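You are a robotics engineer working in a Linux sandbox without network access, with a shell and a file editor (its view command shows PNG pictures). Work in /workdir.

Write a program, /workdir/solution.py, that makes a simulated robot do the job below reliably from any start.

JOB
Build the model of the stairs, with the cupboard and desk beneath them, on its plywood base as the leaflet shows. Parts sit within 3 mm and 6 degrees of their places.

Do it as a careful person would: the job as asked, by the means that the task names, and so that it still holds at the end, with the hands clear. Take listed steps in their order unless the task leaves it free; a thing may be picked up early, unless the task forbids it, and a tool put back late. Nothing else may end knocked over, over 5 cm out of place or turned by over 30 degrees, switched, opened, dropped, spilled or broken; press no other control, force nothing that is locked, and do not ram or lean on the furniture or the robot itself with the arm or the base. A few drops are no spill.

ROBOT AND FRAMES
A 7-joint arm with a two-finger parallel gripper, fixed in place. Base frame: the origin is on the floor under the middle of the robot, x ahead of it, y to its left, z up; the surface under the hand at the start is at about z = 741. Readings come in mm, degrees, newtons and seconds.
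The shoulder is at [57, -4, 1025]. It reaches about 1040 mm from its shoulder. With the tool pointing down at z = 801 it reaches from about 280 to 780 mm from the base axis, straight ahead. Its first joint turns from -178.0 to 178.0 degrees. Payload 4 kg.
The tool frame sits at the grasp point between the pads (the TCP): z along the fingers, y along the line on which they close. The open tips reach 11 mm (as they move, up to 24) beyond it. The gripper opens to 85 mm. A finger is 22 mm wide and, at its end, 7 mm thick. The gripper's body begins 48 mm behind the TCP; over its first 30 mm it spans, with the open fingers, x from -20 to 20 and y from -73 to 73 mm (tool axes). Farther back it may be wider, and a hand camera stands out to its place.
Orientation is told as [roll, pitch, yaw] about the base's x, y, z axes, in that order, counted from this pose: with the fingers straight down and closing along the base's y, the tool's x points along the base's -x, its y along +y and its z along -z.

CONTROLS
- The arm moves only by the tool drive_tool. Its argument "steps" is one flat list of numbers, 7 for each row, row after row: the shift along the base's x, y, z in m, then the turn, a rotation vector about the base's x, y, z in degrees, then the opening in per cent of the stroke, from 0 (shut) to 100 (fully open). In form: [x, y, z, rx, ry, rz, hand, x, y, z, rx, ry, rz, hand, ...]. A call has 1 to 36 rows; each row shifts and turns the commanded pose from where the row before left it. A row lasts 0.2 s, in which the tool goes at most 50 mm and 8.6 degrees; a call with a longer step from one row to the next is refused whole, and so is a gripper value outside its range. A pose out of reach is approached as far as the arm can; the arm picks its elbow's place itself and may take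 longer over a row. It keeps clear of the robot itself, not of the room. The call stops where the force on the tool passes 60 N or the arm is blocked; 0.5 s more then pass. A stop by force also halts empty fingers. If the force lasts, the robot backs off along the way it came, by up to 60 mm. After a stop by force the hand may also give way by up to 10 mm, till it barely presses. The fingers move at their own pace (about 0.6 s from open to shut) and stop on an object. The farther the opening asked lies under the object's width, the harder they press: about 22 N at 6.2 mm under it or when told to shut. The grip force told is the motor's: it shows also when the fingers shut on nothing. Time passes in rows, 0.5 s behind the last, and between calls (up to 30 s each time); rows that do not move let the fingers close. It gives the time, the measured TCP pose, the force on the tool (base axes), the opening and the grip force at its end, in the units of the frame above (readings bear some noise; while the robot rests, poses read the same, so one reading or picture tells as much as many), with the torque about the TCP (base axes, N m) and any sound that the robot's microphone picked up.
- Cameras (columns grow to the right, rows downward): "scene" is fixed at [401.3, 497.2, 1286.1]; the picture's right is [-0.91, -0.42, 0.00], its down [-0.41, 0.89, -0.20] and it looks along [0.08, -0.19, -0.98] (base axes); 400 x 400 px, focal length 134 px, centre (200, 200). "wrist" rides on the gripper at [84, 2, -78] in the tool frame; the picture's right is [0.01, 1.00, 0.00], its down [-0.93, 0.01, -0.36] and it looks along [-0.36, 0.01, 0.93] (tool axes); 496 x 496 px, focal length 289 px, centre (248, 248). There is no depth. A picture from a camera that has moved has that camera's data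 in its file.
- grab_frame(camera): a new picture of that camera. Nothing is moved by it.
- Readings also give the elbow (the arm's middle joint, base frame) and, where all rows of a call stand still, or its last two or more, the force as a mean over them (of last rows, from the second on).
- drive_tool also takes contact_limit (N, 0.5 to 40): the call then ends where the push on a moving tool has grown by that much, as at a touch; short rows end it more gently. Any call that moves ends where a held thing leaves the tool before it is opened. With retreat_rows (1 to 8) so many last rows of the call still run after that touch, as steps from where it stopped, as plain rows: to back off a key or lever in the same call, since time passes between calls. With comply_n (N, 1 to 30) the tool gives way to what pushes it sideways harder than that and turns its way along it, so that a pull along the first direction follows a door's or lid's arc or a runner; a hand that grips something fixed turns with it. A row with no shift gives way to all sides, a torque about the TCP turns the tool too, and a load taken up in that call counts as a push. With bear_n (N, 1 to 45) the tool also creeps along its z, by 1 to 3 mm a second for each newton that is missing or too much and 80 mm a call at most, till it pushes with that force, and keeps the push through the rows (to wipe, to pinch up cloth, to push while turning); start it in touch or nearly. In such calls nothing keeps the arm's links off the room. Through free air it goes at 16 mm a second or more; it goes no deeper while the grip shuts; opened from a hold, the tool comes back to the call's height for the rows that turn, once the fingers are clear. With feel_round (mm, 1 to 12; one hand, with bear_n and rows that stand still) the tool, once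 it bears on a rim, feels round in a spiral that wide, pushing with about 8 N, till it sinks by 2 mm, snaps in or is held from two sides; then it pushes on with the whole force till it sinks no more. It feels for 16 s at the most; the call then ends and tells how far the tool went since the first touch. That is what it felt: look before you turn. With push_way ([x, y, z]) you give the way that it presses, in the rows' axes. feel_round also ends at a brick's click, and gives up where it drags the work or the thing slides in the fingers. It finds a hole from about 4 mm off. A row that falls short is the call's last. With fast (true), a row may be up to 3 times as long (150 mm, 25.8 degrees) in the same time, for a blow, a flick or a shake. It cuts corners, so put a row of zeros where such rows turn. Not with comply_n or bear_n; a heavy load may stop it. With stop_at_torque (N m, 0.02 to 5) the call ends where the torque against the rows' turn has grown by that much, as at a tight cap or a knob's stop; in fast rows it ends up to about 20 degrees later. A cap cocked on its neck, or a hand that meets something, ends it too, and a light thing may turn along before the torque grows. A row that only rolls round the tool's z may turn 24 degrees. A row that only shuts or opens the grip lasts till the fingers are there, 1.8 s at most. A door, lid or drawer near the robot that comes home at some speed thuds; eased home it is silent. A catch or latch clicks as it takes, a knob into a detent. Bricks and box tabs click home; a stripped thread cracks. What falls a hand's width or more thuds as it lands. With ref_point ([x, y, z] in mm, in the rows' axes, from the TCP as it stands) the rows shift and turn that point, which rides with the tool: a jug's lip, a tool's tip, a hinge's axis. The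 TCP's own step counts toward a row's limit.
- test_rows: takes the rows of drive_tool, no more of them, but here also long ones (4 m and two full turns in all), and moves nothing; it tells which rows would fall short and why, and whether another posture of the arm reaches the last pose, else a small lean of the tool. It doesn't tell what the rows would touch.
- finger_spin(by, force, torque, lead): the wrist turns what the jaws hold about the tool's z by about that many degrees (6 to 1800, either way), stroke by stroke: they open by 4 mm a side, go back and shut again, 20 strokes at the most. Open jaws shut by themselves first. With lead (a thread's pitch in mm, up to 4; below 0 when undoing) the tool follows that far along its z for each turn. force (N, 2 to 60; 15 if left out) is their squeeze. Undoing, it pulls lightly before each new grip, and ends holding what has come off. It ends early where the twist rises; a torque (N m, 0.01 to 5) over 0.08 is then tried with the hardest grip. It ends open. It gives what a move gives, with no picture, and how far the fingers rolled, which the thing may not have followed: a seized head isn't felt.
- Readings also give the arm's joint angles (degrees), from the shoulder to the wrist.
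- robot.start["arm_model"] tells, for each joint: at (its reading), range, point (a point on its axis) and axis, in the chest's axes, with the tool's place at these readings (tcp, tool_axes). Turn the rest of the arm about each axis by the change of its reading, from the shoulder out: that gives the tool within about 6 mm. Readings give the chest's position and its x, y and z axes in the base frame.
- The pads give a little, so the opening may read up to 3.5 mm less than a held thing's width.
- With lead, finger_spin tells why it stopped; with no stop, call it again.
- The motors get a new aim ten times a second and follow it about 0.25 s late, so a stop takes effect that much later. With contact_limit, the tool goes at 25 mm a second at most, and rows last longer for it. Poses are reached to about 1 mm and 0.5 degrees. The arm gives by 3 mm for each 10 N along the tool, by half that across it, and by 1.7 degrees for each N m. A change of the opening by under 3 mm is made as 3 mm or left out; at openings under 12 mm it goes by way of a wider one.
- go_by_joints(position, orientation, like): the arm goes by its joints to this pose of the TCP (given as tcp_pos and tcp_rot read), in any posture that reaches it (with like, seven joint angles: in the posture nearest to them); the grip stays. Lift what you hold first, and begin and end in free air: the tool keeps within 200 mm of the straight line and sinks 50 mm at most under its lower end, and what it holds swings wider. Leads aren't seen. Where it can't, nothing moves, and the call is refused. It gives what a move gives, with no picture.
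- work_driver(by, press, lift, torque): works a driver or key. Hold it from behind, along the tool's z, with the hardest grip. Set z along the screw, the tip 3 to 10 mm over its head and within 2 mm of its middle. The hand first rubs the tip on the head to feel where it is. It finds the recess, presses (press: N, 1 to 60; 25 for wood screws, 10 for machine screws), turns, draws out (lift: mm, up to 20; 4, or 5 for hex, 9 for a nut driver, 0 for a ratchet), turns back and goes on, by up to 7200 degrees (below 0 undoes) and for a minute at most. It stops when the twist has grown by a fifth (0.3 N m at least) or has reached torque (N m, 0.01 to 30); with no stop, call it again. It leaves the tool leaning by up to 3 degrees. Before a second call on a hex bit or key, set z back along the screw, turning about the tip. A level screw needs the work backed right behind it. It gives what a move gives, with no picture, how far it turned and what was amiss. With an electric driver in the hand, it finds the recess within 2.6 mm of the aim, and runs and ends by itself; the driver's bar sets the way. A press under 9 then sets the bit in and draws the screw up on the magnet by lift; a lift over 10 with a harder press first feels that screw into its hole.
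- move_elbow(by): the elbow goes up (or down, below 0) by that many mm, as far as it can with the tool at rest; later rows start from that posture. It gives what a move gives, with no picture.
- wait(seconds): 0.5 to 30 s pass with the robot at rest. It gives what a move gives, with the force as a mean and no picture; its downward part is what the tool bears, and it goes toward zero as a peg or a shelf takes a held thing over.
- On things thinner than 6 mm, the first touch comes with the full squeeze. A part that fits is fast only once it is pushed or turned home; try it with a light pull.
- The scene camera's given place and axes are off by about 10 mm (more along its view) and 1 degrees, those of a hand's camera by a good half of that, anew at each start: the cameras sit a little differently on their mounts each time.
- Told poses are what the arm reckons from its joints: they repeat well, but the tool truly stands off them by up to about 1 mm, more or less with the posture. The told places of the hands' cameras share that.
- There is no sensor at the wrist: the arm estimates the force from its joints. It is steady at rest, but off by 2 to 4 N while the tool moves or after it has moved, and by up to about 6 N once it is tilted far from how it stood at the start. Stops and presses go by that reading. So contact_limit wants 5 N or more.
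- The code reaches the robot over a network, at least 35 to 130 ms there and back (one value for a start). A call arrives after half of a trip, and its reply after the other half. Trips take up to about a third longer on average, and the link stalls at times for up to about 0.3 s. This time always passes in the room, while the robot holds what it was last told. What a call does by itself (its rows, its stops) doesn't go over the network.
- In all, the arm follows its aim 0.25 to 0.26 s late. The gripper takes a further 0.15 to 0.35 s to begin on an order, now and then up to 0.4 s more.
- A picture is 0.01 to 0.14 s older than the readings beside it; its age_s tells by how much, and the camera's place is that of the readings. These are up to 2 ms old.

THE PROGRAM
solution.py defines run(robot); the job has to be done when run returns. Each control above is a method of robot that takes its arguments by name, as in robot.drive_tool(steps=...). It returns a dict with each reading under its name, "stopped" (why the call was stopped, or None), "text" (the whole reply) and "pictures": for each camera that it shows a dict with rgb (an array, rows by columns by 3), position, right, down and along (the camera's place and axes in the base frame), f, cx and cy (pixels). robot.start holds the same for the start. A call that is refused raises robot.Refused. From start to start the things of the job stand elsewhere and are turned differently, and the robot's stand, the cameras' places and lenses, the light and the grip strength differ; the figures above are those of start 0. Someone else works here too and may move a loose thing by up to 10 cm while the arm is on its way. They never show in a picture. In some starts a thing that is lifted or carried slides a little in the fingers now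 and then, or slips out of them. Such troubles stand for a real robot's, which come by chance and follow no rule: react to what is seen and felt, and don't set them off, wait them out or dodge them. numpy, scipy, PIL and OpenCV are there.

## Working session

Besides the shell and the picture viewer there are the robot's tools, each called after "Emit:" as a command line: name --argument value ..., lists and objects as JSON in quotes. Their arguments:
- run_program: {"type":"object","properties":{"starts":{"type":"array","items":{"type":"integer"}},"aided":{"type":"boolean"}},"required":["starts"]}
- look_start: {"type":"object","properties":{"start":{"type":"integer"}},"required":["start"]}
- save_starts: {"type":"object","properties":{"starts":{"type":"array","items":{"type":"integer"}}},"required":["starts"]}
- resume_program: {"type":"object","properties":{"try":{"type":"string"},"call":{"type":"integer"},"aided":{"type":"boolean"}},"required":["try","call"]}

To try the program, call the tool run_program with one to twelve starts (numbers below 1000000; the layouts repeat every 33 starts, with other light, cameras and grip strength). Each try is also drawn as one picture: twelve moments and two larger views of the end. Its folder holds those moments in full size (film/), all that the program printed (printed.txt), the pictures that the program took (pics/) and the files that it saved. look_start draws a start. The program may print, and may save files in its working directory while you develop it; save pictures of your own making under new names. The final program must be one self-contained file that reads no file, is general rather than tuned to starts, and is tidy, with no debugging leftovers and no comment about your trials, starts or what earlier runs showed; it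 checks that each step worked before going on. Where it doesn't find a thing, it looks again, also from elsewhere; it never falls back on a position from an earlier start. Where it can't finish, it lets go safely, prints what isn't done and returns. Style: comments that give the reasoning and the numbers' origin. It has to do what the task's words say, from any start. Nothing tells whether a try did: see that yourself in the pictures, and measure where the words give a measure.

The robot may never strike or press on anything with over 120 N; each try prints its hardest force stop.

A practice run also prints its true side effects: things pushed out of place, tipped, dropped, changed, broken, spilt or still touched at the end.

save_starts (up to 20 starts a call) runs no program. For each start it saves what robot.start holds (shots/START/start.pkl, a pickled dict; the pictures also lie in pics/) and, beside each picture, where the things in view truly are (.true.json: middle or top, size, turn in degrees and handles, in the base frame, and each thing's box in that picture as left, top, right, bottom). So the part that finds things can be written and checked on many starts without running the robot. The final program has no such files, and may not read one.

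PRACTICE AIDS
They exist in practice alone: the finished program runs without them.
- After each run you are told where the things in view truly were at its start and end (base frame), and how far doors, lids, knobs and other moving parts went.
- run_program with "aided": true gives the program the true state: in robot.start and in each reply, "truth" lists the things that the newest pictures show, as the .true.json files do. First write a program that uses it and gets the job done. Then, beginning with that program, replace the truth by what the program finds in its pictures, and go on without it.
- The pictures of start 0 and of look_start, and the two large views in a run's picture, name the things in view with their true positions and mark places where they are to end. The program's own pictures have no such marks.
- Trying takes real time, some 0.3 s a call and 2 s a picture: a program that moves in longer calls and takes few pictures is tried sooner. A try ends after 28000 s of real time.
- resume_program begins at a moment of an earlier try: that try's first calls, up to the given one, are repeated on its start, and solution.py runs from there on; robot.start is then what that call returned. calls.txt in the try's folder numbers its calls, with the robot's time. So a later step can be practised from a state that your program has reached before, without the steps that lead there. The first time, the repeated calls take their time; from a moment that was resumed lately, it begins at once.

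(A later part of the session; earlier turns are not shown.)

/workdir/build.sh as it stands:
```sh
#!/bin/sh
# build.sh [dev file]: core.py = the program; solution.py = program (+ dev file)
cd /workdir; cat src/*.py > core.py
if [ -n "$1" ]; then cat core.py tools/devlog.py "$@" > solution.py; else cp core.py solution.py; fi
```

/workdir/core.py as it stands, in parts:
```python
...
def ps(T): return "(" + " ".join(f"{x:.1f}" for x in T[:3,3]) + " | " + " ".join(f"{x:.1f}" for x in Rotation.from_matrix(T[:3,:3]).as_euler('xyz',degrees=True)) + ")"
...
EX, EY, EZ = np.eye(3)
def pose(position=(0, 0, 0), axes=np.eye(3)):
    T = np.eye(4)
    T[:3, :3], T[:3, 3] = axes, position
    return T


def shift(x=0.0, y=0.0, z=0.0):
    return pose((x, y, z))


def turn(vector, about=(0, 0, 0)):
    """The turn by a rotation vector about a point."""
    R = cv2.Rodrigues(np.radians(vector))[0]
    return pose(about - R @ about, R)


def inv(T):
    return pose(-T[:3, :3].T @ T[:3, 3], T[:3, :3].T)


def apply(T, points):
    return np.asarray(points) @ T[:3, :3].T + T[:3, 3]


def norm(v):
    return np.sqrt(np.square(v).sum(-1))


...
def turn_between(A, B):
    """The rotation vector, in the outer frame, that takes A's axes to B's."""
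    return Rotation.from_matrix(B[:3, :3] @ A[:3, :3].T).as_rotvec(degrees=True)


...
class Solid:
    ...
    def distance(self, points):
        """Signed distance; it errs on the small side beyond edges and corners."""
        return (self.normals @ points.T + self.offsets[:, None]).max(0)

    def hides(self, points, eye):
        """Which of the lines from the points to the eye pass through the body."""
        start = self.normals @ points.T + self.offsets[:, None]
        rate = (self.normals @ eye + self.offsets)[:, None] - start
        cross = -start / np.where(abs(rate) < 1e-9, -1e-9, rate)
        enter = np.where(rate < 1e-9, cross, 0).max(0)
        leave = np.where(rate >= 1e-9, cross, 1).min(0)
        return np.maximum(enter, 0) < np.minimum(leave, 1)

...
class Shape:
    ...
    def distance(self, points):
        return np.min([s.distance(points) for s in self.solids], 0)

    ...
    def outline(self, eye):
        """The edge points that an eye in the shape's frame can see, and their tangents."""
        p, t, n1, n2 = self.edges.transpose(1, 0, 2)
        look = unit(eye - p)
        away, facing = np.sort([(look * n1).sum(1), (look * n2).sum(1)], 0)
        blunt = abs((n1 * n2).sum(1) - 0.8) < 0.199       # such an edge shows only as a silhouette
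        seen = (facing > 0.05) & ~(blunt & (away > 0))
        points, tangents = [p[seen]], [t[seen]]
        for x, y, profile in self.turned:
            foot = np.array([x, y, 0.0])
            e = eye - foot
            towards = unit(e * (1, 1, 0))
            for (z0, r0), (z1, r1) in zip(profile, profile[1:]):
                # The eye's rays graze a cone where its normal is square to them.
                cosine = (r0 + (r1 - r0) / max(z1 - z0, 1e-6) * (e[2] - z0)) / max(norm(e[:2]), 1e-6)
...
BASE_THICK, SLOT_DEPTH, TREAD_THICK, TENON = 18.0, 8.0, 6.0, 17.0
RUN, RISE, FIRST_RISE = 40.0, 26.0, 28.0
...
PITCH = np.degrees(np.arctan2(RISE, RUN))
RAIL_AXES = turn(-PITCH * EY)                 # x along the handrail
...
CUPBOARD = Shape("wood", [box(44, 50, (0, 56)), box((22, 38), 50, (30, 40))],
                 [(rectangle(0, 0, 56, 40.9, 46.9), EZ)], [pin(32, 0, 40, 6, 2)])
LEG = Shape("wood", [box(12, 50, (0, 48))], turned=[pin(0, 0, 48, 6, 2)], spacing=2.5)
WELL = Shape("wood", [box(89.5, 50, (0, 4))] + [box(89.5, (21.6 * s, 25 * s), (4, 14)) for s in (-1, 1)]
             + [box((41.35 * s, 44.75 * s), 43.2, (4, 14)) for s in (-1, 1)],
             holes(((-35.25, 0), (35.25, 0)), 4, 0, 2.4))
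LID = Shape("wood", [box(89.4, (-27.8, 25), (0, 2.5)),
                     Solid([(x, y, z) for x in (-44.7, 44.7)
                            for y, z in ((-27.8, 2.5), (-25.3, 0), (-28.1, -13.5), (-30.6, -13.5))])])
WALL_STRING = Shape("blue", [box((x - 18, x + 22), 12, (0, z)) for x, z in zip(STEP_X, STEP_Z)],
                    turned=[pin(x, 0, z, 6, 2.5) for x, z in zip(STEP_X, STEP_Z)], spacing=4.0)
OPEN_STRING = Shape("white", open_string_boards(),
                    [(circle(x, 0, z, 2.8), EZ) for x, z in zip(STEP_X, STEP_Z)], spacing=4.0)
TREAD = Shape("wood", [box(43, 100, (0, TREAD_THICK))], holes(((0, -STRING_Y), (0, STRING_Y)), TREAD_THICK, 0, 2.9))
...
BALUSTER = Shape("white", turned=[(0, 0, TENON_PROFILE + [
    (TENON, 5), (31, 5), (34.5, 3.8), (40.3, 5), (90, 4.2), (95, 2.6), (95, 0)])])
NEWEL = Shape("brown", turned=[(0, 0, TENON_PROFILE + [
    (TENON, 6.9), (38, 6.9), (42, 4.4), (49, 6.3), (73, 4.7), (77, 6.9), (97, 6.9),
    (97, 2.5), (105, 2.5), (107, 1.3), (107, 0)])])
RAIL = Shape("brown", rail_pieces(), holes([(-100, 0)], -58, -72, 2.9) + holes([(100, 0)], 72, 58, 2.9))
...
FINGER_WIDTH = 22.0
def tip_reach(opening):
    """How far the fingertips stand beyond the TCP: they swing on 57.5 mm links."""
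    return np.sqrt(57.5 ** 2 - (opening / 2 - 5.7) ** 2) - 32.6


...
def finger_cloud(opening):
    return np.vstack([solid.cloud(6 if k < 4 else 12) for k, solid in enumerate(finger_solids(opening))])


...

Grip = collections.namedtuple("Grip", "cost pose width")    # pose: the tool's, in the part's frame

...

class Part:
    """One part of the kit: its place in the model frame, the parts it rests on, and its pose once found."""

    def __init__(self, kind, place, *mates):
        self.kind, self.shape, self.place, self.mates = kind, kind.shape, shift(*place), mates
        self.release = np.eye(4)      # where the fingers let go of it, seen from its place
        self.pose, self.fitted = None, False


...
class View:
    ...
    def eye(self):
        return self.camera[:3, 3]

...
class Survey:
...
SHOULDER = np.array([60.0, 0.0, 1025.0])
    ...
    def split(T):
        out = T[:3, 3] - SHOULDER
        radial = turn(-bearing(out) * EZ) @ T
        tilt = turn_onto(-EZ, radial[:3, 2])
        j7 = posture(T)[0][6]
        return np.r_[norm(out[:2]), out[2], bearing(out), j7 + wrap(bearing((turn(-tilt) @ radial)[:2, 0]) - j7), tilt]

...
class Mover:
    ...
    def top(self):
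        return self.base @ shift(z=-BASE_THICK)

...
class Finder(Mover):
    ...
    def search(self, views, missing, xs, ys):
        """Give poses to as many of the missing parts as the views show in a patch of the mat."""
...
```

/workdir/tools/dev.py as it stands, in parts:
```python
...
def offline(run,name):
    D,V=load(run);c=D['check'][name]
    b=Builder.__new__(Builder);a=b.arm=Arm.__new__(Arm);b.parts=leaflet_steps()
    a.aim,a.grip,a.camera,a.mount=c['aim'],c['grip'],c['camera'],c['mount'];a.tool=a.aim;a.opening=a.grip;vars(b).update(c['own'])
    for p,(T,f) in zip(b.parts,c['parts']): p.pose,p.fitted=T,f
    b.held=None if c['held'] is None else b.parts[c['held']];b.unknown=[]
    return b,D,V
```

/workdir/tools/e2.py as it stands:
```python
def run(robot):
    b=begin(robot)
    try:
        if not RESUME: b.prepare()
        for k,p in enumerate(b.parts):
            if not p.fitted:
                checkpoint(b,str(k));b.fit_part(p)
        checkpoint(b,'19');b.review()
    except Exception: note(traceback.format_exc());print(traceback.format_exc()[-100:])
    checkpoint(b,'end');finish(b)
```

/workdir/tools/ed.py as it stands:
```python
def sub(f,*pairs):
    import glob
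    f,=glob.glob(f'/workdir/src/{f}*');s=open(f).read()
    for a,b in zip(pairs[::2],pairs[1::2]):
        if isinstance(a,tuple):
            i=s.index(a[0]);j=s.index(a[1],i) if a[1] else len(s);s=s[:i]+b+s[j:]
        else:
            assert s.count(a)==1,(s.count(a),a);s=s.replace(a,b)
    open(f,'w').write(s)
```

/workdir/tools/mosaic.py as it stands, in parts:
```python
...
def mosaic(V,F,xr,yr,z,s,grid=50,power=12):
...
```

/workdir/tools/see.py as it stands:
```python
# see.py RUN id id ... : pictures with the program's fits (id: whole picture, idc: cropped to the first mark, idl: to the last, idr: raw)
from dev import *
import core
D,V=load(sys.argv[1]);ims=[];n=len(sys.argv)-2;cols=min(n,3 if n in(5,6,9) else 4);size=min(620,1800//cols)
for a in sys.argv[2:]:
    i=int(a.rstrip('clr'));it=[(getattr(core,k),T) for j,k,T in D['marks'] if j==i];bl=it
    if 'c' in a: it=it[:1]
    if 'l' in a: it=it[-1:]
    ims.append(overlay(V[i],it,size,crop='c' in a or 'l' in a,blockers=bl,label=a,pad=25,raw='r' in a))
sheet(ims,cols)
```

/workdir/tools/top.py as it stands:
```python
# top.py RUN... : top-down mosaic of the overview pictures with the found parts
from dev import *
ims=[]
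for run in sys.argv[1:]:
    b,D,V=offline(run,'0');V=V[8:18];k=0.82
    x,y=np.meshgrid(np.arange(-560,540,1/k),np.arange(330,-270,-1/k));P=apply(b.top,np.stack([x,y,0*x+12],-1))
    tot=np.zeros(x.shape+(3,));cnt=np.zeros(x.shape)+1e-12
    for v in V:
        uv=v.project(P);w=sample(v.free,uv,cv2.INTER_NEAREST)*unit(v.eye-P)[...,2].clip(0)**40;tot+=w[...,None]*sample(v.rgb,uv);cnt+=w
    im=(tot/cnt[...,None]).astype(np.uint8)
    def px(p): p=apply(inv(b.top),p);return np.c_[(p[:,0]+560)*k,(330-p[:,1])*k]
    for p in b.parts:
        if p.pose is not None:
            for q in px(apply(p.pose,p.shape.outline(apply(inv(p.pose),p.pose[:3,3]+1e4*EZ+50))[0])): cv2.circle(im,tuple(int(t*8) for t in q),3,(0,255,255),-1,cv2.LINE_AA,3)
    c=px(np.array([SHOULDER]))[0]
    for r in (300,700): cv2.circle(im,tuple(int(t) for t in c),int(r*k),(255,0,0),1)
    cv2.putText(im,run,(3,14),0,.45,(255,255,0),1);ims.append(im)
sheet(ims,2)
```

View /workdir/runs/011_start12/film.png

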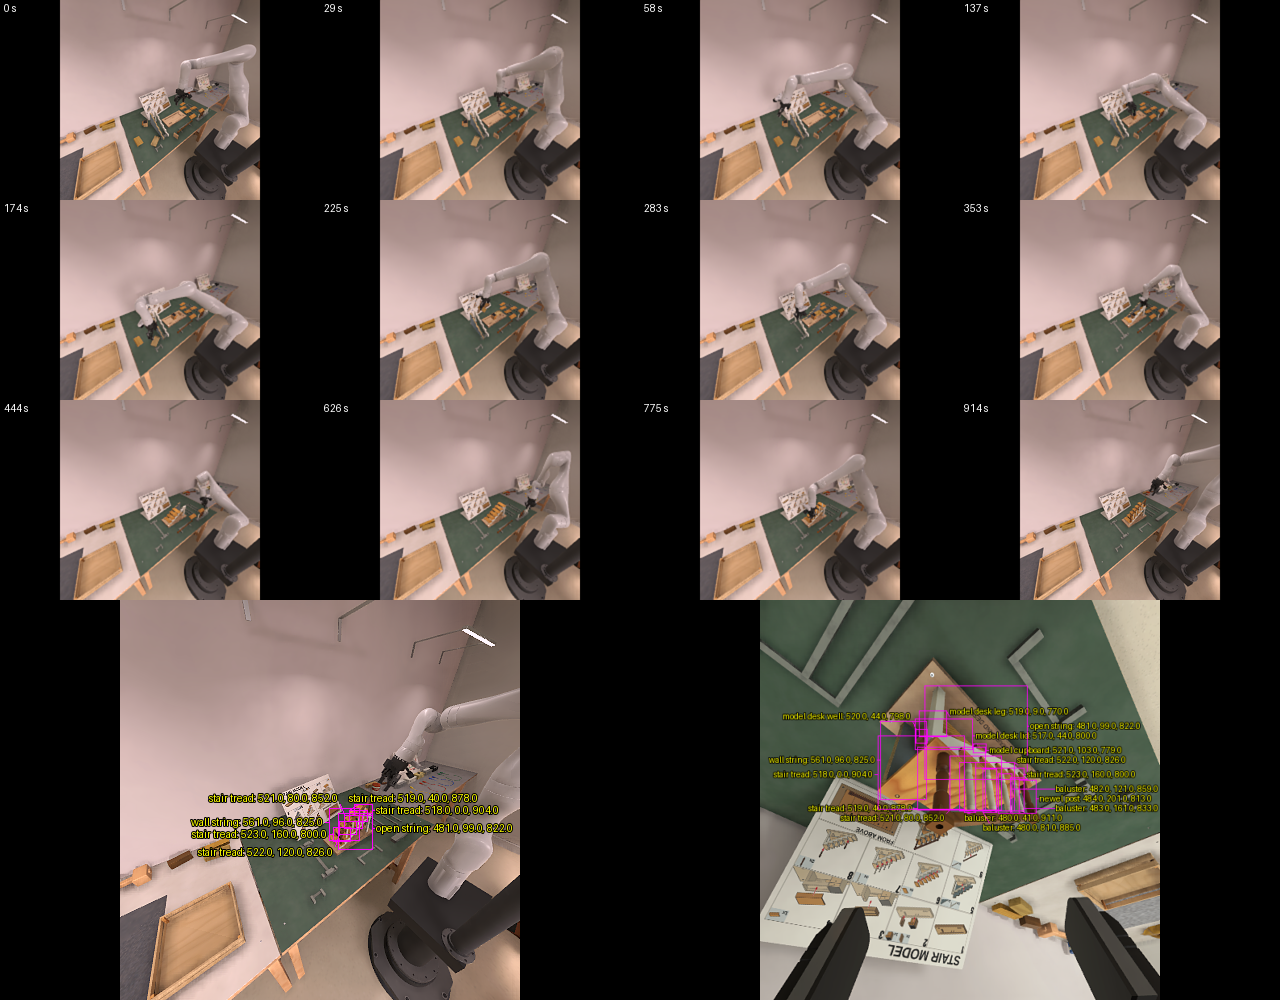

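```bash
cd /workdir; for r in 010_start0 010_start1 010_start6 011_start{1,3,4,5,6,12}; do echo -n "$r: "; grep "^ shut\|left the tool" runs/$r/notes.txt | awk '/left/{printf "DROP "; next}{printf "%d ", $NF}'; echo; done; sed -n '/checkpoint 18/,$p' runs/011_start5/notes.txt | cut -c1-150 | head -24;  sed -n '/checkpoint 18/,/checkpoint 19/p' runs/011_start1/notes.txt | grep -v sight | cut -c1-130
```

```text
010_start0: 21 21 22 21 21 22 21 22 22 21 22 DROP 22 21 21 22 
010_start1: 58 58 59 
010_start6: 71 71 71 71 71 70 71 72 71 
011_start1: 58 59 58 58 58 58 58 58 DROP 58 58 58 58 58 58 59 58 59 58 59 58 58 
011_start3: 94 95 93 
011_start4: 93 94 89 87 94 95 93 94 92 93 92 92 95 DROP 
011_start5: 51 51 47 51 51 52 52 51 52 51 51 51 51 51 51 52 51 51 51 
011_start6: 72 71 71 70 71 71 71 71 71 71 71 71 71 72 71 71 71 71 71 DROP 
011_start12: 24 25 24 25 25 25 25 25 25 24 24 24 24 24 25 24 24 24 24 24 24 
== checkpoint 18 call 370 t 674.70 real 708
stopover 7.73 (388.0 -186.0 10.5 | -31.3 29.1 -106.4)
pick handrail 4.10 1.00 1.32 1.78 26 26 (37.7 -18.9 24.5 | -90.0 -33.0 0.0)
 remeasure 126 0.66 0.67 226 0.96 (-11.4 -157.5 -0.3 | -90.8 -0.2 -37.5)
 remeasure 127 0.69 0.73 175 0.98 (-11.7 -156.9 0.0 | -90.4 -0.3 -37.3)
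 at (-0.3 0.1 0.7 | 0.3 0.1 0.2) [ 0.1 -2.  -0.1]
 shut 9.90 (-0.2 -0.2 -0.4 | 0.3 0.1 0.2) [ 0.7 -1.1  0.3] 51.50
 held 128 0.69 58 (0.1 0.3 -2.8 | 6.1 -2.4 -0.2) 9.90 TRUE [ 0.1 -0.6 -5.5] foot 0.8 tilt 90
 held 129 0.74 54 (0.0 -0.4 -2.8 | -0.2 -0.3 0.4) 9.90 TRUE [ 4.5 -5.2 -5.2] foot -94.9 tilt 45
 down (-1.1 -6.2 -3.4 | 0.1 0.0 -0.2) [ 2.8 -2.5  0.1] True
pick handrail 3.31 0.90 1.63 0.78 28 28 (30.2 0.0 33.5 | 180.0 0.0 180.0)
  [386] drive_tool heard: thud
 remeasure 130 0.13 0.13 236 0.05 (388.8 -185.7 8.9 | -0.0 33.0 -91.3)
TROUBLE the handrail is not where it was
find again [131, 132, 133]
found handrail 0.07 (544.4 -91.0 18.1 | -90.0 -0.0 57.0)
found handrail 0.11 (-541.5 239.8 19.8 | 90.0 0.0 -56.9)
TROUBLE the handrail cannot be found
Traceback (most recent call last):
  File "solution.py", line 1697, in run
    checkpoint(b,str(k));b.fit_part(p)
                         ~~~~~~~~~~^^^
  File "solution.py", line 1599, in fit_part
    self.find_again(part)
== checkpoint 18 call 387 t 723.90 real 752
stopover 7.69 (348.0 -186.0 10.5 | -31.3 29.1 -106.4)
pick handrail 4.27 1.00 1.49 1.77 26 26 (37.7 -18.9 24.5 | -90.0 -33.0 0.0)
 remeasure 132 0.73 0.73 227 0.96 (0.4 -167.2 0.0 | -90.3 -0.2 -33.0)
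 remeasure 133 0.74 0.77 136 0.96 (0.5 -167.5 -0.2 | -90.2 -0.2 -33.0)
 at (0.0 -0.1 0.3 | 0.1 0.2 0.2) [ 0.9 -0.6  1.8]
 shut 10.00 (-0.1 -0.1 0.3 | 0.1 0.2 0.2) [ 0.8 -0.6  1.4] 58.90
 held 134 0.85 47 (0.5 0.2 0.6 | 6.0 1.3 -0.1) 10.00 TRUE [-1.3  0.8  2.2] foot 6.0 tilt 90
 held 135 0.79 53 (-0.8 -0.5 -0.2 | -0.2 4.0 0.3) 10.00 TRUE [-0.5  0.2 -1.5] foot -88.1 tilt 43
 down (-1.0 -2.1 -1.3 | 0.0 -0.3 0.3) [-0.6 -2.2  2.4] True
pick handrail 3.19 0.90 1.47 0.82 28 28 (30.2 0.0 33.5 | 180.0 0.0 180.0)
 remeasure 136 0.81 0.81 236 0.97 (343.7 -185.4 9.0 | -0.2 33.1 -90.4)
  [407] move_elbow 
 remeasure 137 0.78 0.76 156 0.98 (344.4 -185.4 9.2 | -0.5 33.2 -90.6)
 at (-0.6 0.2 0.2 | -0.0 0.2 -0.0) [0.2 0.  1.6]
 shut 12.10 (-0.7 0.2 0.1 | -0.1 0.2 -0.0) [ 0.3 -0.1  1.8] 58.70
 held 138 0.77 82 (-0.0 0.1 0.1 | 0.2 -0.0 -0.2) 12.10 TRUE [0.4 1.3 1.1] foot -108.3 tilt 33
 held 139 0.85 83 (-0.1 0.1 0.2 | 0.0 -0.4 -0.0) 12.10 TRUE [-0.1  1.3  0.9] foot 0.6 tilt 0
 hover (-0.1 -0.2 13.1 | -0.1 0.1 0.0) [-0.4 -0.6  0.3]
 held 140 0.84 82 (-0.1 0.1 0.3 | -0.0 -0.4 0.0) 12.10 TRUE [-0.2  2.   0.2] foot 0.0 tilt 0
 hover (-0.1 -0.2 13.2 | -0.1 0.1 -0.0) [-0.5 -0.6  0.4]
 down (0.3 0.2 -0.3 | -0.1 -0.1 -0.0) [ 0.3 -2.1  3.1] True
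INSPECT handrail 0.82 153 0.98 (0.5 -0.1 -0.8 | 0.1 -0.1 -0.0) TRUE [-0.7  1.1  0.3] foot 0.2 tilt 0
== checkpoint 19 call 423 t 805.90 real 831
```

```bash
cd /workdir; python3 tools/see.py 011_start5 128 129 130; grep -n "^38[2-7]" runs/011_start5/calls.txt | cut -c1-160
```

```text
382:382 709.4 s drive_tool
383:383 710.2 s drive_tool
384:384 711.7 s drive_tool
385:385 713.3 s drive_tool
386:386 721.2 s drive_tool
387:387 723.8 s drive_tool
```

View /workdir/v/a.png

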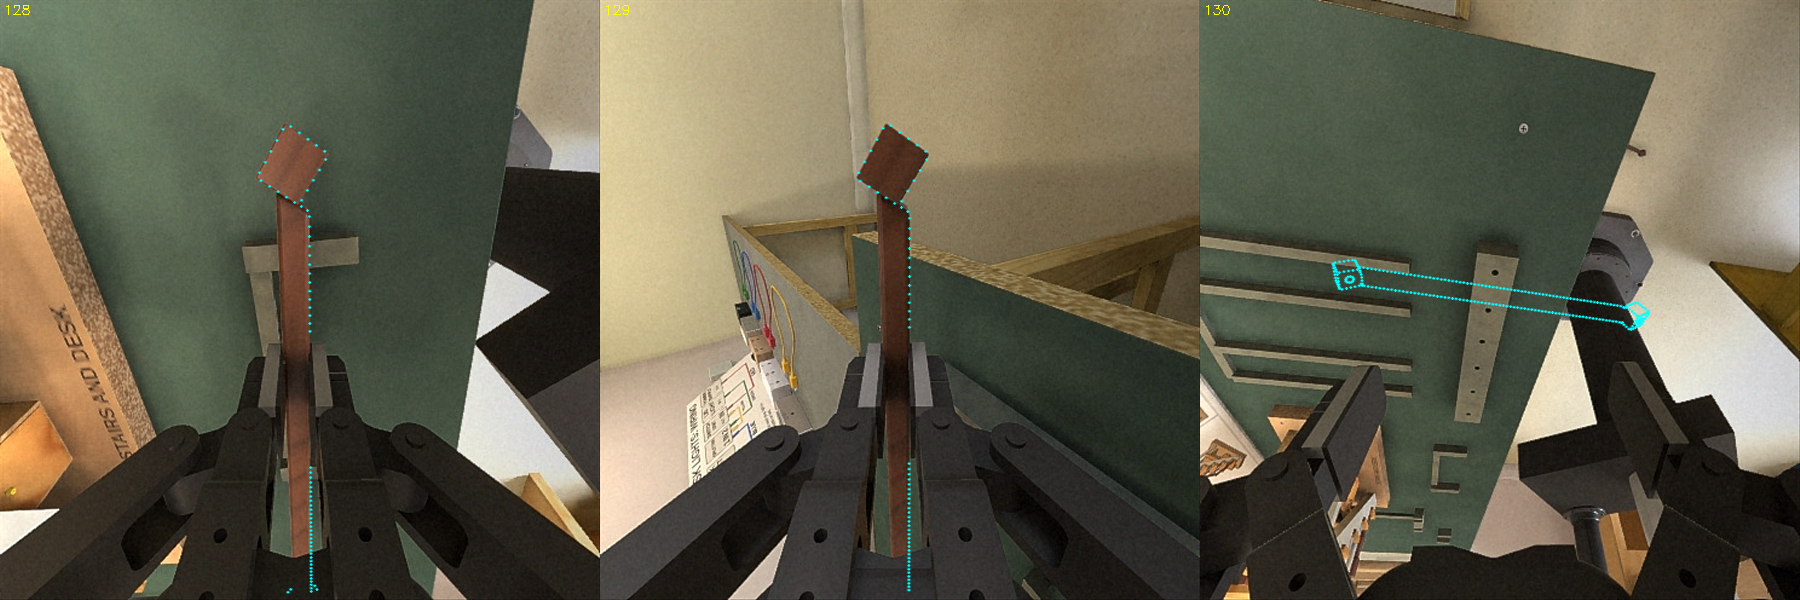

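```bash
cd /workdir/tools; cat > t13.py <<'E'
from dev import *
for run,k,p in (('011_start4',12,(449,-87,742)),('011_start6',17,(635,210,738))):
    b,D,V=offline(run,str(k));print(run,'rest',apply(inv(b.top),p),'shoulder',apply(inv(b.top),SHOULDER))
    i=[j for j,n,T in D['marks']][-1];print(' from',ps(inv(b.top)@D['marks'][-1][2]),i)
    v=V[i+2];c=v.camera;s=(b.top[2,3]-c[2,3])/c[2,2];print(' stop',apply(inv(b.top),c[:3,3]+s*c[:3,2]))
for run in ['010_start0','008_start2']+[f'011_start{s}' for s in (1,3,4,5,6,12)]:
    b,D,V=offline(run,'0');print(run,apply(inv(b.top),SHOULDER),ps(inv(b.top)@b.parts[3].pose),ps(inv(b.top)@b.leaflet))
E
python3 t13.py; grep -h -A3 "left the tool" ../runs/011_start1/notes.txt | tail -1;  grep -h -B4 "left the tool" ../runs/011_start1/notes.txt | head -1; python3 top.py 011_start3 011_start4
```

```text
011_start4 rest [ 161.75 -119.04    5.1 ] shoulder [  64.84 -505.69  288.1 ]
 from (288.9 -179.8 29.0 | 0.2 0.1 -120.1) 98
 stop [174.3  -89.45  -0.  ]
011_start6 rest [284.8  -76.85   7.99] shoulder [  -4.46 -616.34  294.99]
 from (368.3 -180.6 29.4 | -0.2 -0.0 -134.9) 132
 stop [ 279.39 -114.38   -0.  ]
010_start0 [ 152.63 -472.33  284.89] (-407.0 -203.9 15.7 | -4.9 -0.0 83.4) (49.3 144.6 -0.6 | 0.0 0.0 7.8)
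008_start2 [ 124.08 -584.07  280.09] (-340.5 -172.8 18.5 | -1.8 -0.2 -2.2) (73.7 184.2 -0.2 | 0.2 0.0 -6.3)
011_start1 [ -93.88 -482.66  293.49] (-332.6 100.8 7.5 | -13.4 -0.0 90.5) (22.0 176.9 0.1 | 0.1 0.0 -15.1)
011_start3 [ 109.56 -536.71  282.89] (-299.7 207.2 8.6 | -13.4 0.0 -62.3) (28.3 174.0 0.1 | 0.1 0.0 6.5)
011_start4 [  64.84 -505.69  288.1 ] (-372.6 -184.7 18.6 | -0.4 -0.3 -38.3) (-48.2 191.9 -0.3 | -0.0 -0.0 -10.2)
011_start5 [  14.01 -525.82  281.9 ] (-365.3 -163.8 18.5 | -4.9 0.2 -69.5) (81.3 124.1 -0.4 | 0.1 0.1 2.4)
011_start6 [  -4.46 -616.34  294.99] (-376.5 -167.8 18.5 | 0.0 0.0 159.6) (-94.8 156.6 -0.4 | 0.0 -0.0 -1.3)
011_start12 [ 111.46 -457.81  292.9 ] (-467.4 -15.4 7.9 | -13.4 0.0 -84.3) (-63.6 187.0 -0.3 | -0.0 -0.1 9.5)
found tread 0.81 (244.7 -11.0 15.7 | 0.0 0.0 -74.8)
 remeasure 61 0.94 0.96 120 0.97 (240.7 47.7 -8.1 | -0.2 -0.3 93.8)
```

View /workdir/v/a.png

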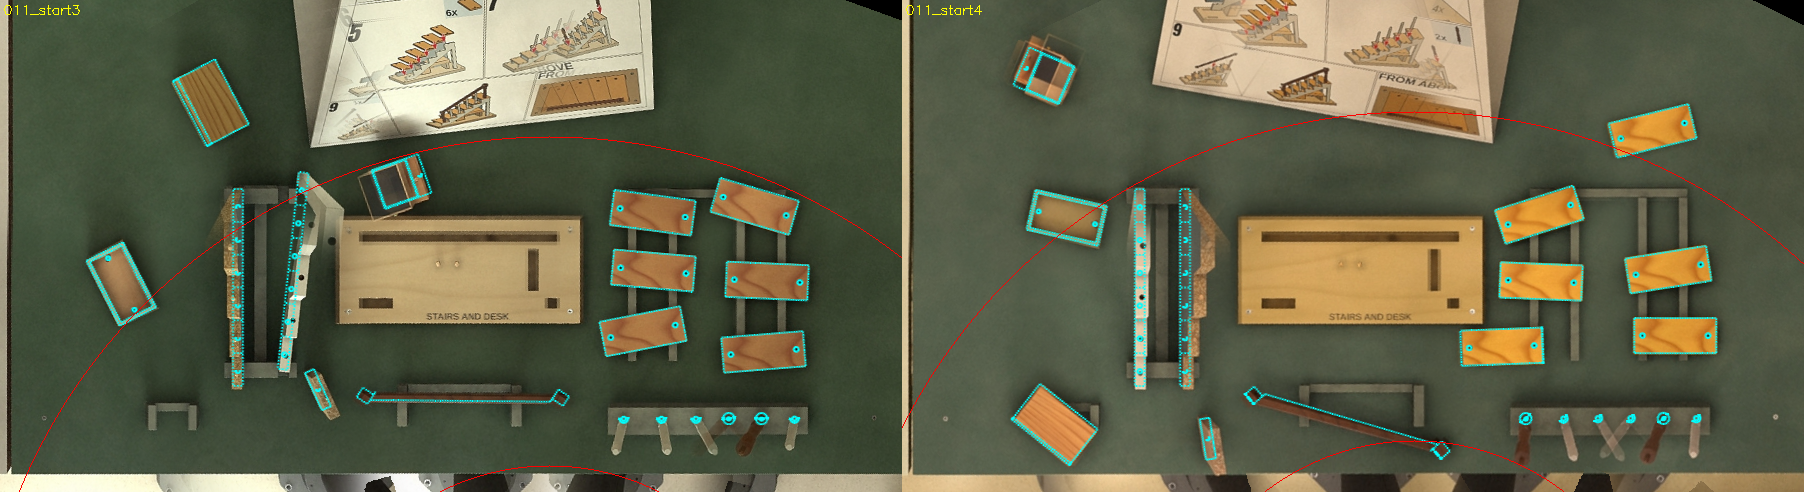

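```bash
cd /workdir
for r in "011_start3 0 1" "011_start4 1 2"; do set -- $r; sed -n "/checkpoint $2 /,/checkpoint $3 /p" runs/$1/notes.txt | grep -v "^ sight\|^ hover\|remeas" | awk '/held/{n++; if(n>3) next} {print}' | cut -c1-125; done
```

```text
== checkpoint 0 call 43 t 71.20 real 132
pick cupboard 1.57 0.00 0.76 0.81 66 66 (0.0 0.0 53.6 | 180.0 0.0 0.0)
 at (-0.3 0.2 0.8 | -0.1 -0.1 0.1) [1.6 0.4 1.1]
 shut 50.00 (-0.4 0.1 0.3 | -0.0 -0.1 0.1) [1.7 0.3 1.2] 94.10
 held 20 0.78 117 (0.0 0.2 -0.4 | 0.1 -0.2 0.0) 50.00 TRUE [-0.1  0.1  0.1] foot 0.2 tilt 0
 held 21 0.74 118 (-0.2 0.1 -0.2 | 0.1 -0.4 0.0) 50.00 TRUE [-0.6 -1.   0.7] foot 0.8 tilt 0
 held 22 0.63 117 (-0.5 0.1 -0.3 | 0.1 -1.1 0.0) 50.00 TRUE [ 0.1 -1.   0.6] foot 0.9 tilt 0
 down (-1.1 0.1 7.5 | 0.1 0.3 0.1) [-0.3 -0.6  0.2] True
 down (1.0 0.1 8.9 | -0.2 -0.3 0.1) [ 0.9 -0.7  1.1] True
 down (-0.8 0.2 7.3 | 0.4 0.1 -0.3) [-0.2  0.6  0.4] True
 down (0.7 0.3 9.1 | 0.1 0.0 0.2) [0.8 0.2 0.3] True
 down (-1.2 0.3 7.1 | -0.0 0.5 0.0) [ 1.  -0.1  0. ] True
 down (-0.9 0.2 7.4 | 0.1 0.1 0.1) [ 1.6 -0.7  0.7] True
 down (1.4 -0.7 9.4 | -0.4 -0.1 0.0) [ 0.7 -1.  -0.1] True
 down (0.9 0.0 9.0 | 0.1 0.1 -0.0) [ 0.7 -1.   0.3] True
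 down (0.1 1.1 8.3 | 0.0 -0.1 0.0) [-0.4 -0.1  0.3] True
 down (-0.3 1.1 7.8 | 0.1 0.0 0.0) [-0.2  0.3  0. ] True
 down (-1.0 0.1 0.2 | 0.1 -0.1 -0.3) [ 1.2 -0.3  1.3] True
INSPECT cupboard 0.70 172 0.53 (-0.9 0.0 -0.2 | 0.1 0.5 -0.0) TRUE [-1.  -0.1  0.1] foot 0.1 tilt 0
== checkpoint 1 call 101 t 170.30 real 212
== checkpoint 1 call 64 t 151.40 real 198
pick desk leg 1.35 0.00 0.87 0.48 28 28 (0.0 0.0 49.9 | 180.0 0.0 90.0)
  [66] move_elbow 
 at (-0.5 0.4 0.1 | 0.0 0.2 -0.0) [0.1 2.3 1.1]
 shut 12.00 (-0.6 0.4 0.2 | 0.0 0.2 -0.0) [0.2 2.3 1.2] 94.70
 held 26 0.65 35 (0.3 -0.1 0.4 | 0.2 -0.0 -0.1) 12.00 TRUE [0.4 0.5 1.5] foot 1.6 tilt 0
 held 27 0.51 34 (0.4 -0.1 0.0 | 0.1 -0.0 -0.0) 12.00 TRUE [ 0.4 -0.3  1. ] foot 1.1 tilt 0
 held 28 0.53 35 (0.4 -0.1 0.1 | 0.0 -0.0 0.0) 12.00 TRUE [ 0.5 -0.   0.8] foot 0.8 tilt 0
 down (-0.2 -0.2 5.7 | 0.1 0.0 0.1) [ 0.2  2.  -1. ] True
 down (0.1 0.4 6.1 | -0.0 0.0 0.1) [-0.6  1.4  1.2] True
 down (0.2 0.1 5.9 | 0.1 0.0 -0.4) [0.9 1.2 1.5] True
 down (0.3 -0.1 6.2 | 0.0 0.0 0.1) [ 0.4  2.  -0.1] True
 down (0.0 0.6 6.8 | 0.0 -0.0 0.0) [-0.3  1.4  0.6] True
 down (-0.5 -0.0 5.9 | -0.1 0.0 0.1) [-0.1  1.8 -0.3] True
 down (-0.4 -0.3 -0.6 | 0.0 -0.0 0.1) [0.  1.  0.7] True
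INSPECT desk leg 0.66 61 0.97 (-0.3 -0.8 0.5 | -0.8 0.1 0.1) TRUE [-0.1  0.7  0.1] foot 0.2 tilt 0
== checkpoint 2 call 107 t 212.50 real 254
```

```bash
cd /workdir; sed -n "/checkpoint 0 /,/checkpoint 1 /p" runs/011_start3/notes.txt | grep "held\|hover\|down\|sight" | sed -n 2,28p | sed 's/ TRUE/ T/; s/ foot.*//' | cut -c1-100; cat > tools/land.py <<'E'
import glob,re,sys,numpy as np
for d in sorted(sum((glob.glob(f'/workdir/runs/{a}*') for a in sys.argv[1:]),[])):
    H=[];Dn=[];n=0
    for l in open(d+'/notes.txt'):
        if l.startswith('pick'): n=0
        if l.startswith((' hover',' down')):
            v=[float(x) for x in re.search(r'\((.*?)\)',l)[1].replace('|','').split()]
            if l.startswith(' hover'): n+=1;h=v
            elif 2<=n<=4 and v[2]>-3 and h[2]<18: H.append(h);Dn.append(v)
    H=np.array(H);Dn=np.array(Dn);r=lambda A:np.sqrt((A[:,[0,1,3,4,5]]**2).mean(0)).round(2)
    print(d[-12:],len(H),r(H),r(Dn),r(H-Dn))
E
python3 tools/land.py 010 011
```

```text
 held 21 0.74 118 (-0.2 0.1 -0.2 | 0.1 -0.4 0.0) 50.00 T [-0.6 -1.   0.7]
 sight 21 0.94 190 (0.1 -0.1 -0.2 | 0.0 0.0 -0.0)
 hover (-0.2 0.8 12.5 | 0.1 0.1 0.1) [-0.5 -1.4  0.4]
 held 22 0.63 117 (-0.5 0.1 -0.3 | 0.1 -1.1 0.0) 50.00 T [ 0.1 -1.   0.6]
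 sight 22 0.94 205 (0.1 0.1 -0.3 | 0.0 0.0 -0.0)
 hover (0.0 -0.6 12.7 | -0.1 0.0 0.1) [-0.1 -1.7 -0.4]
 down (-1.1 0.1 7.5 | 0.1 0.3 0.1) [-0.3 -0.6  0.2] True
 held 23 0.63 117 (-0.5 0.1 -0.2 | 0.1 -1.1 0.0) 50.00 T [ 0.2 -0.5  0.8]
 sight 23 0.94 207 (0.4 -0.1 -0.2 | 0.0 0.0 -0.0)
 hover (0.9 -0.6 12.4 | -0.2 -0.3 0.1) [ 0.8 -0.3 -0.5]
 down (1.0 0.1 8.9 | -0.2 -0.3 0.1) [ 0.9 -0.7  1.1] True
 held 24 0.65 117 (-0.4 0.1 -0.3 | 0.1 -1.1 0.0) 50.00 T [-0.  -1.1  0.3]
 sight 24 0.93 211 (-0.1 -0.1 -0.3 | 0.0 0.0 -0.0)
 hover (0.4 -0.2 12.5 | 0.3 -0.2 -0.4) [ 0.5  0.1 -0.4]
 down (-0.8 0.2 7.3 | 0.4 0.1 -0.3) [-0.2  0.6  0.4] True
 held 25 0.66 117 (-0.4 0.1 -0.3 | 0.1 -1.1 0.0) 50.00 T [-0.2 -1.1  0.3]
 sight 25 0.93 206 (-0.1 0.1 -0.4 | 0.0 0.0 -0.0)
 hover (1.2 0.2 13.1 | -0.1 -0.2 0.2) [ 0.6  0.6 -0.5]
 down (0.7 0.3 9.1 | 0.1 0.0 0.2) [0.8 0.2 0.3] True
 held 26 0.64 117 (-0.5 0.1 -0.2 | 0.1 -1.1 0.0) 50.00 T [ 0.1 -1.3  0.9]
 sight 26 0.94 208 (0.1 -0.2 -0.4 | 0.0 0.0 -0.0)
 hover (0.9 -0.2 12.3 | -0.3 -0.1 0.2) [ 1.5  0.  -0.6]
 down (-1.2 0.3 7.1 | -0.0 0.5 0.0) [ 1.  -0.1  0. ] True
 held 27 0.66 117 (-0.4 0.1 -0.3 | 0.1 -1.1 0.0) 50.00 T [-0.5 -1.   0.5]
 sight 27 0.94 206 (0.1 -0.0 -0.2 | 0.0 0.0 -0.0)
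 hover (-0.1 -0.2 12.3 | 0.1 0.1 0.1) [ 2.  -0.6 -1. ]
 down (-0.9 0.2 7.4 | 0.1 0.1 0.1) [ 1.6 -0.7  0.7] True
s/010_start0 15 [0.44 0.34 0.18 0.18 0.17] [0.8  0.45 0.15 0.15 0.13] [0.72 0.59 0.18 0.12 0.19]
s/010_start1 4 [0.21 0.24 0.14 0.12 0.05] [0.14 0.24 0.12 0.16 0.05] [0.31 0.25 0.12 0.1  0.  ]
/010_start12 12 [0.29 0.44 0.16 0.14 0.16] [0.35 0.3  0.19 0.21 0.14] [0.46 0.5  0.2  0.18 0.06]
s/010_start6 9 [0.45 0.57 0.17 0.13 0.17] [0.26 0.35 0.09 0.09 0.14] [0.51 0.4  0.19 0.16 0.14]
s/011_start1 12 [0.27 0.34 0.14 0.15 0.14] [0.2  0.39 0.11 0.1  0.16] [0.28 0.36 0.12 0.14 0.05]
/011_start12 12 [0.37 0.47 0.16 0.14 0.13] [0.38 0.45 0.1  0.12 0.11] [0.63 0.54 0.16 0.19 0.2 ]
s/011_start3 5 [0.47 0.43 0.18 0.17 0.21] [0.81 0.38 0.23 0.2  0.2 ] [0.74 0.63 0.17 0.19 0.23]
s/011_start4 14 [0.33 0.47 0.13 0.13 0.21] [0.26 0.3  0.14 0.12 0.22] [0.43 0.55 0.18 0.14 0.22]
s/011_start5 12 [0.43 0.22 0.12 0.12 0.17] [0.33 0.44 0.12 0.13 0.18] [0.43 0.44 0.19 0.11 0.23]
s/011_start6 13 [0.4  0.32 0.13 0.11 0.19] [0.3  0.34 0.09 0.09 0.17] [0.42 0.49 0.08 0.05 0.08]
```

```bash
cd /workdir/tools && python3 - <<'E'
from ed import sub
sub('10','seen = (facing > 0.05) & ~(blunt & (away > 0))','seen = (facing > 0.05) & ~(blunt & (away > 0.05))',
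'''    def hides(self, points, eye):
        return np.any(''','''    def laid(self, R):
        """The pose, turned as R, with the middle over the origin and the lowest point at z = 0."""
        return pose(-apply(R, self.centre) * (1, 1, 0) - apply(R, self.corners)[:, 2].min() * EZ) @ R

    def hides(self, points, eye):
        return np.any(''')
sub('25',('Grip = collections','class Part'),'''# pose is the tool's, in the part's frame. A rough grip only serves to set a fallen part on another face.
Grip = collections.namedtuple("Grip", "cost pose width rough")
# Near the bench the hand can lean 55 degrees with its camera up and 38 with it down: a quarter turn in all.
WIDE_LEANS = (0, 20, 36, 45, 54)


def grips(point, across, width, depths, cost=0.0, approach=-EZ, leans=(0, 15, 30, 45), cants=(0,), rough=False):
    """Ways to pinch a part at a point. Both tips pass the point by one of the depths, the first being the best.

    The hand may lean either way along the pads, or be canted a little across them.
    """
    axes, found = pose(point, np.column_stack([np.cross(across, approach), across, approach])), []
    leans, cants = (np.union1d(angles, np.negative(angles)) for angles in (leans, cants))
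    for (k, depth), lean, cant, half in itertools.product(enumerate(depths), leans, cants, (0, 180)):
        depth += abs(np.sin(np.radians([cant, lean]))) @ (width / 2, -FINGER_WIDTH / 2)
        tool = axes @ shift(z=depth) @ turn(cant * EX) @ turn(lean * EY) @ turn(half * EZ) @ shift(z=-tip_reach(width))
        found.append(Grip(cost + abs(lean) / 20 + abs(cant) / 6 + 0.6 * k, tool, width, rough))
    return found


def rough_grips(point, across, width, depth, *approaches):
    return [grip for way in approaches for grip in grips(point, across, width, [depth], 1, way, WIDE_LEANS, rough=True)]


class Kind:
    """
    rests   how it usually lies on the bench, up to a turn about the vertical
    faces   how it can lie on a flat top after a fall; the first is the proper way
    entry   how far over its place it first meets its pins or slots
    push    the force (N) that it bears there without turning in the weakest grip
    camera  the sides (model bearings) from which the hand's camera sees it go in well
    twins   the turns that leave it the same
    """

    def __init__(self, name, shape, rests, faces, holds, entry, push, camera, twins=()):
        self.name, self.shape, self.entry, self.push, self.camera = name, shape, entry, push, camera
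        self.rests, self.faces, self.twins = rests, [shape.laid(turn(face)) for face in faces], [np.eye(4), *twins]
        self.grips = [grip for grip in sorted(holds, key=lambda grip: grip.cost)
                      if shape.distance(apply(grip.pose, finger_cloud(grip.width + 10))).min() > 0.5]

    def nearest_twin(self, T, other):
        """Of the poses that look the same as T, the one that is turned least from another."""
        return min((T @ twin for twin in self.twins), key=lambda U: norm(turn_between(other, U)))

    def up(self, T):
        """At pose T, the upward normal of the face that the part most nearly lies on."""
        return max((T[:3, :3] @ twin[:3, :3] @ face[2, :3] for twin in self.twins for face in self.faces),
                   key=lambda normal: normal[2])


HALF_TURN, ANY_TURN = [turn(180 * EZ)], [turn(a * EZ) for a in range(15, 360, 15)]
UPRIGHT = np.zeros(3)
LID_LIES = -13.6 * EX              # on a flat top the lid lies on its lip and its back edge

CUPBOARDS = Kind(
    "cupboard", CUPBOARD, [shift()], [UPRIGHT, 90 * EX, -90 * EX, -90 * EY, 62 * EY, 180 * EX],
    grips((0, 0, 56), EY, 50, [24]) + grips((0, 0, 56), EX, 44, [8.5], 3)
    + rough_grips((0, 0, 28), EY, 50, 12, EX, -EX, EZ) + rough_grips((8, 0, 35), EX, 60, 12, EY, -EY),
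    entry=9.5, push=10, camera=(0, 180))
LEGS = Kind(
    "desk leg", LEG, [shift()], [UPRIGHT, 90 * EY, 90 * EX],
    grips((0, 0, 48), EX, 12, [23]) + grips((0, 0, 48), EY, 50, [23], 2)
    + rough_grips((0, 0, 26), EY, 50, 6, EX) + rough_grips((0, 0, 26), EX, 12, 8, EY),
    entry=SLOT_DEPTH, push=10, camera=(90, 180), twins=HALF_TURN)
WELLS = Kind(
    "desk well", WELL, [shift()], [UPRIGHT, 180 * EX, -90 * EY, 90 * EX],
    grips((0, 0, 14), EY, 50, [13, 10, 7]) + grips((43, 0, 14), EX, 3.4, [8, 5], 4)
    + rough_grips((15, 0, 7), EY, 50, 6.5, EZ, -EZ) + rough_grips((38, 19, 7), EZ, 14, 17, -EY),
    entry=6, push=6, camera=(0, 180), twins=HALF_TURN)
LIDS = Kind(
    "desk lid", LID, [shift(z=6) @ turn(LID_LIES)] + [shift(z=16) @ turn(tilt * EX) for tilt in (-5, 0, 5)],
    [LID_LIES, 180 * EX, 90 * EY, -90 * EY],
    [grip for x in (0, -25, 25) for grip in grips((x, -2.5, -6.7), turn(LID_LIES)[1, :3], 57.5, [4, 1.8, 0.6],
                                                  abs(x) / 15, -turn(LID_LIES)[2, :3], cants=(0, 6))]
    + rough_grips((0, -2.8, 0), EY, 55.6, 3, EZ),
    entry=13.5, push=6, camera=(0, 180))
WALL_STRINGS, OPEN_STRINGS = (Kind(       # over the centre of mass; a fallen one by its top step
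    name, shape, [shift(z=2)], [UPRIGHT, 90 * EX, -90 * EX],
    grips(point, EY, 12, [12]) + rough_grips((100, 0, 145), EX, 40, 6, EY, -EY),
    entry=SLOT_DEPTH, push=6, camera=(180,))
    for name, shape, point in (("wall string", WALL_STRING, (32, 0, 95)), ("open string", OPEN_STRING, (24, 0, 93))))
TREADS = Kind(       # on the ladder, on the mat, or with one edge fallen off the ladder's end
    "tread", TREAD, [shift(z=10) @ turn(90 * EZ), shift(), shift(z=7) @ turn(11 * EY), shift(z=8.5) @ turn(23 * EY)],
    [UPRIGHT, 90 * EY],
    [grip for y in (0, -17, 17, -36, 36) for grip in grips((0, y, 0), EX, 43, [5, 0.4, -1.2], abs(y) / 25, cants=(0, 6))]
    + rough_grips((-21.5, 0, 3), EZ, 6, 14, EX),
    entry=6, push=6, camera=(90,), twins=HALF_TURN)
BALUSTERS, NEWELS = (Kind(
    name, shape, [shift(z=5)], [90 * EY],
    grips((0, 0, z), EY, width, [12]) + grips((0, 0, z), EY, width, [9, width / 2], 1, EX, WIDE_LEANS),
    entry=TENON, push=8, camera=(90, 180), twins=ANY_TURN)
    for name, shape, z, width in (("baluster", BALUSTER, 80, 9), ("newel post", NEWEL, 87, 14)))
RAILS = Kind(
    "handrail", RAIL, [shift(z=18) @ turn(roll * EX) @ inv(RAIL_AXES) for roll in (-90, 90)],
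    [PITCH * EY, 90 * EX, -90 * EX],
    [grip for s in (0, 26, 36) for grip in grips(s * RAIL_AXES[:3, 0], EY, 12, [11, 8, 5], s / 40, leans=(0, 15, 30))]
    + [grip for s in (0, -30, 30) for side in (-EY, EY)
       for grip in grips(s * RAIL_AXES[:3, 0], RAIL_AXES[:3, 2], 10, [7], abs(s) / 40, side, (0, 15, 30), rough=True)],
    entry=10, push=6, camera=(180,), twins=[turn(180 * EY)])


''')
E
cd ..; ./build.sh tools/e2.py; cat tools/t5.py | head -30; time python3 -c "
from core import *
print([(k.name,len(k.grips)) for k in (CUPBOARDS,LEGS,WELLS,LIDS,WALL_STRINGS,OPEN_STRINGS,TREADS,BALUSTERS,NEWELS,RAILS)])"
```

```text
from dev import *
b,D,V=offline('008_start2','end')
for p in b.parts[:-1]: p.pose,p.fitted=b.base@p.place,True
b.held=None
part=b.parts[-1];part.pose=part.kind.nearest_twin(part.pose,b.top@part.kind.rests[0])
print(ps(inv(b.top)@part.pose),b.choose(part))
sh=lambda plan:print(plan.cost,ps(inv(RAIL_AXES)@plan.grip.pose),*[(a.cost,ps(a.twin),a.opening) for a in plan[2:]])
b.pick=lambda p,plan:sh(plan);b.set_down=lambda *a:0
t=time.time();print(b.regrip(part),time.time()-t);sh(b.choose(part))
[('cupboard', 118), ('desk leg', 64), ('desk well', 124), ('desk lid', 396), ('wall string', 34), ('open string', 34), ('tread', 648), ('baluster', 50), ('newel post', 50), ('handrail', 150)]
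real	0m0.736s
user	0m0.850s
sys	0m0.048s
```

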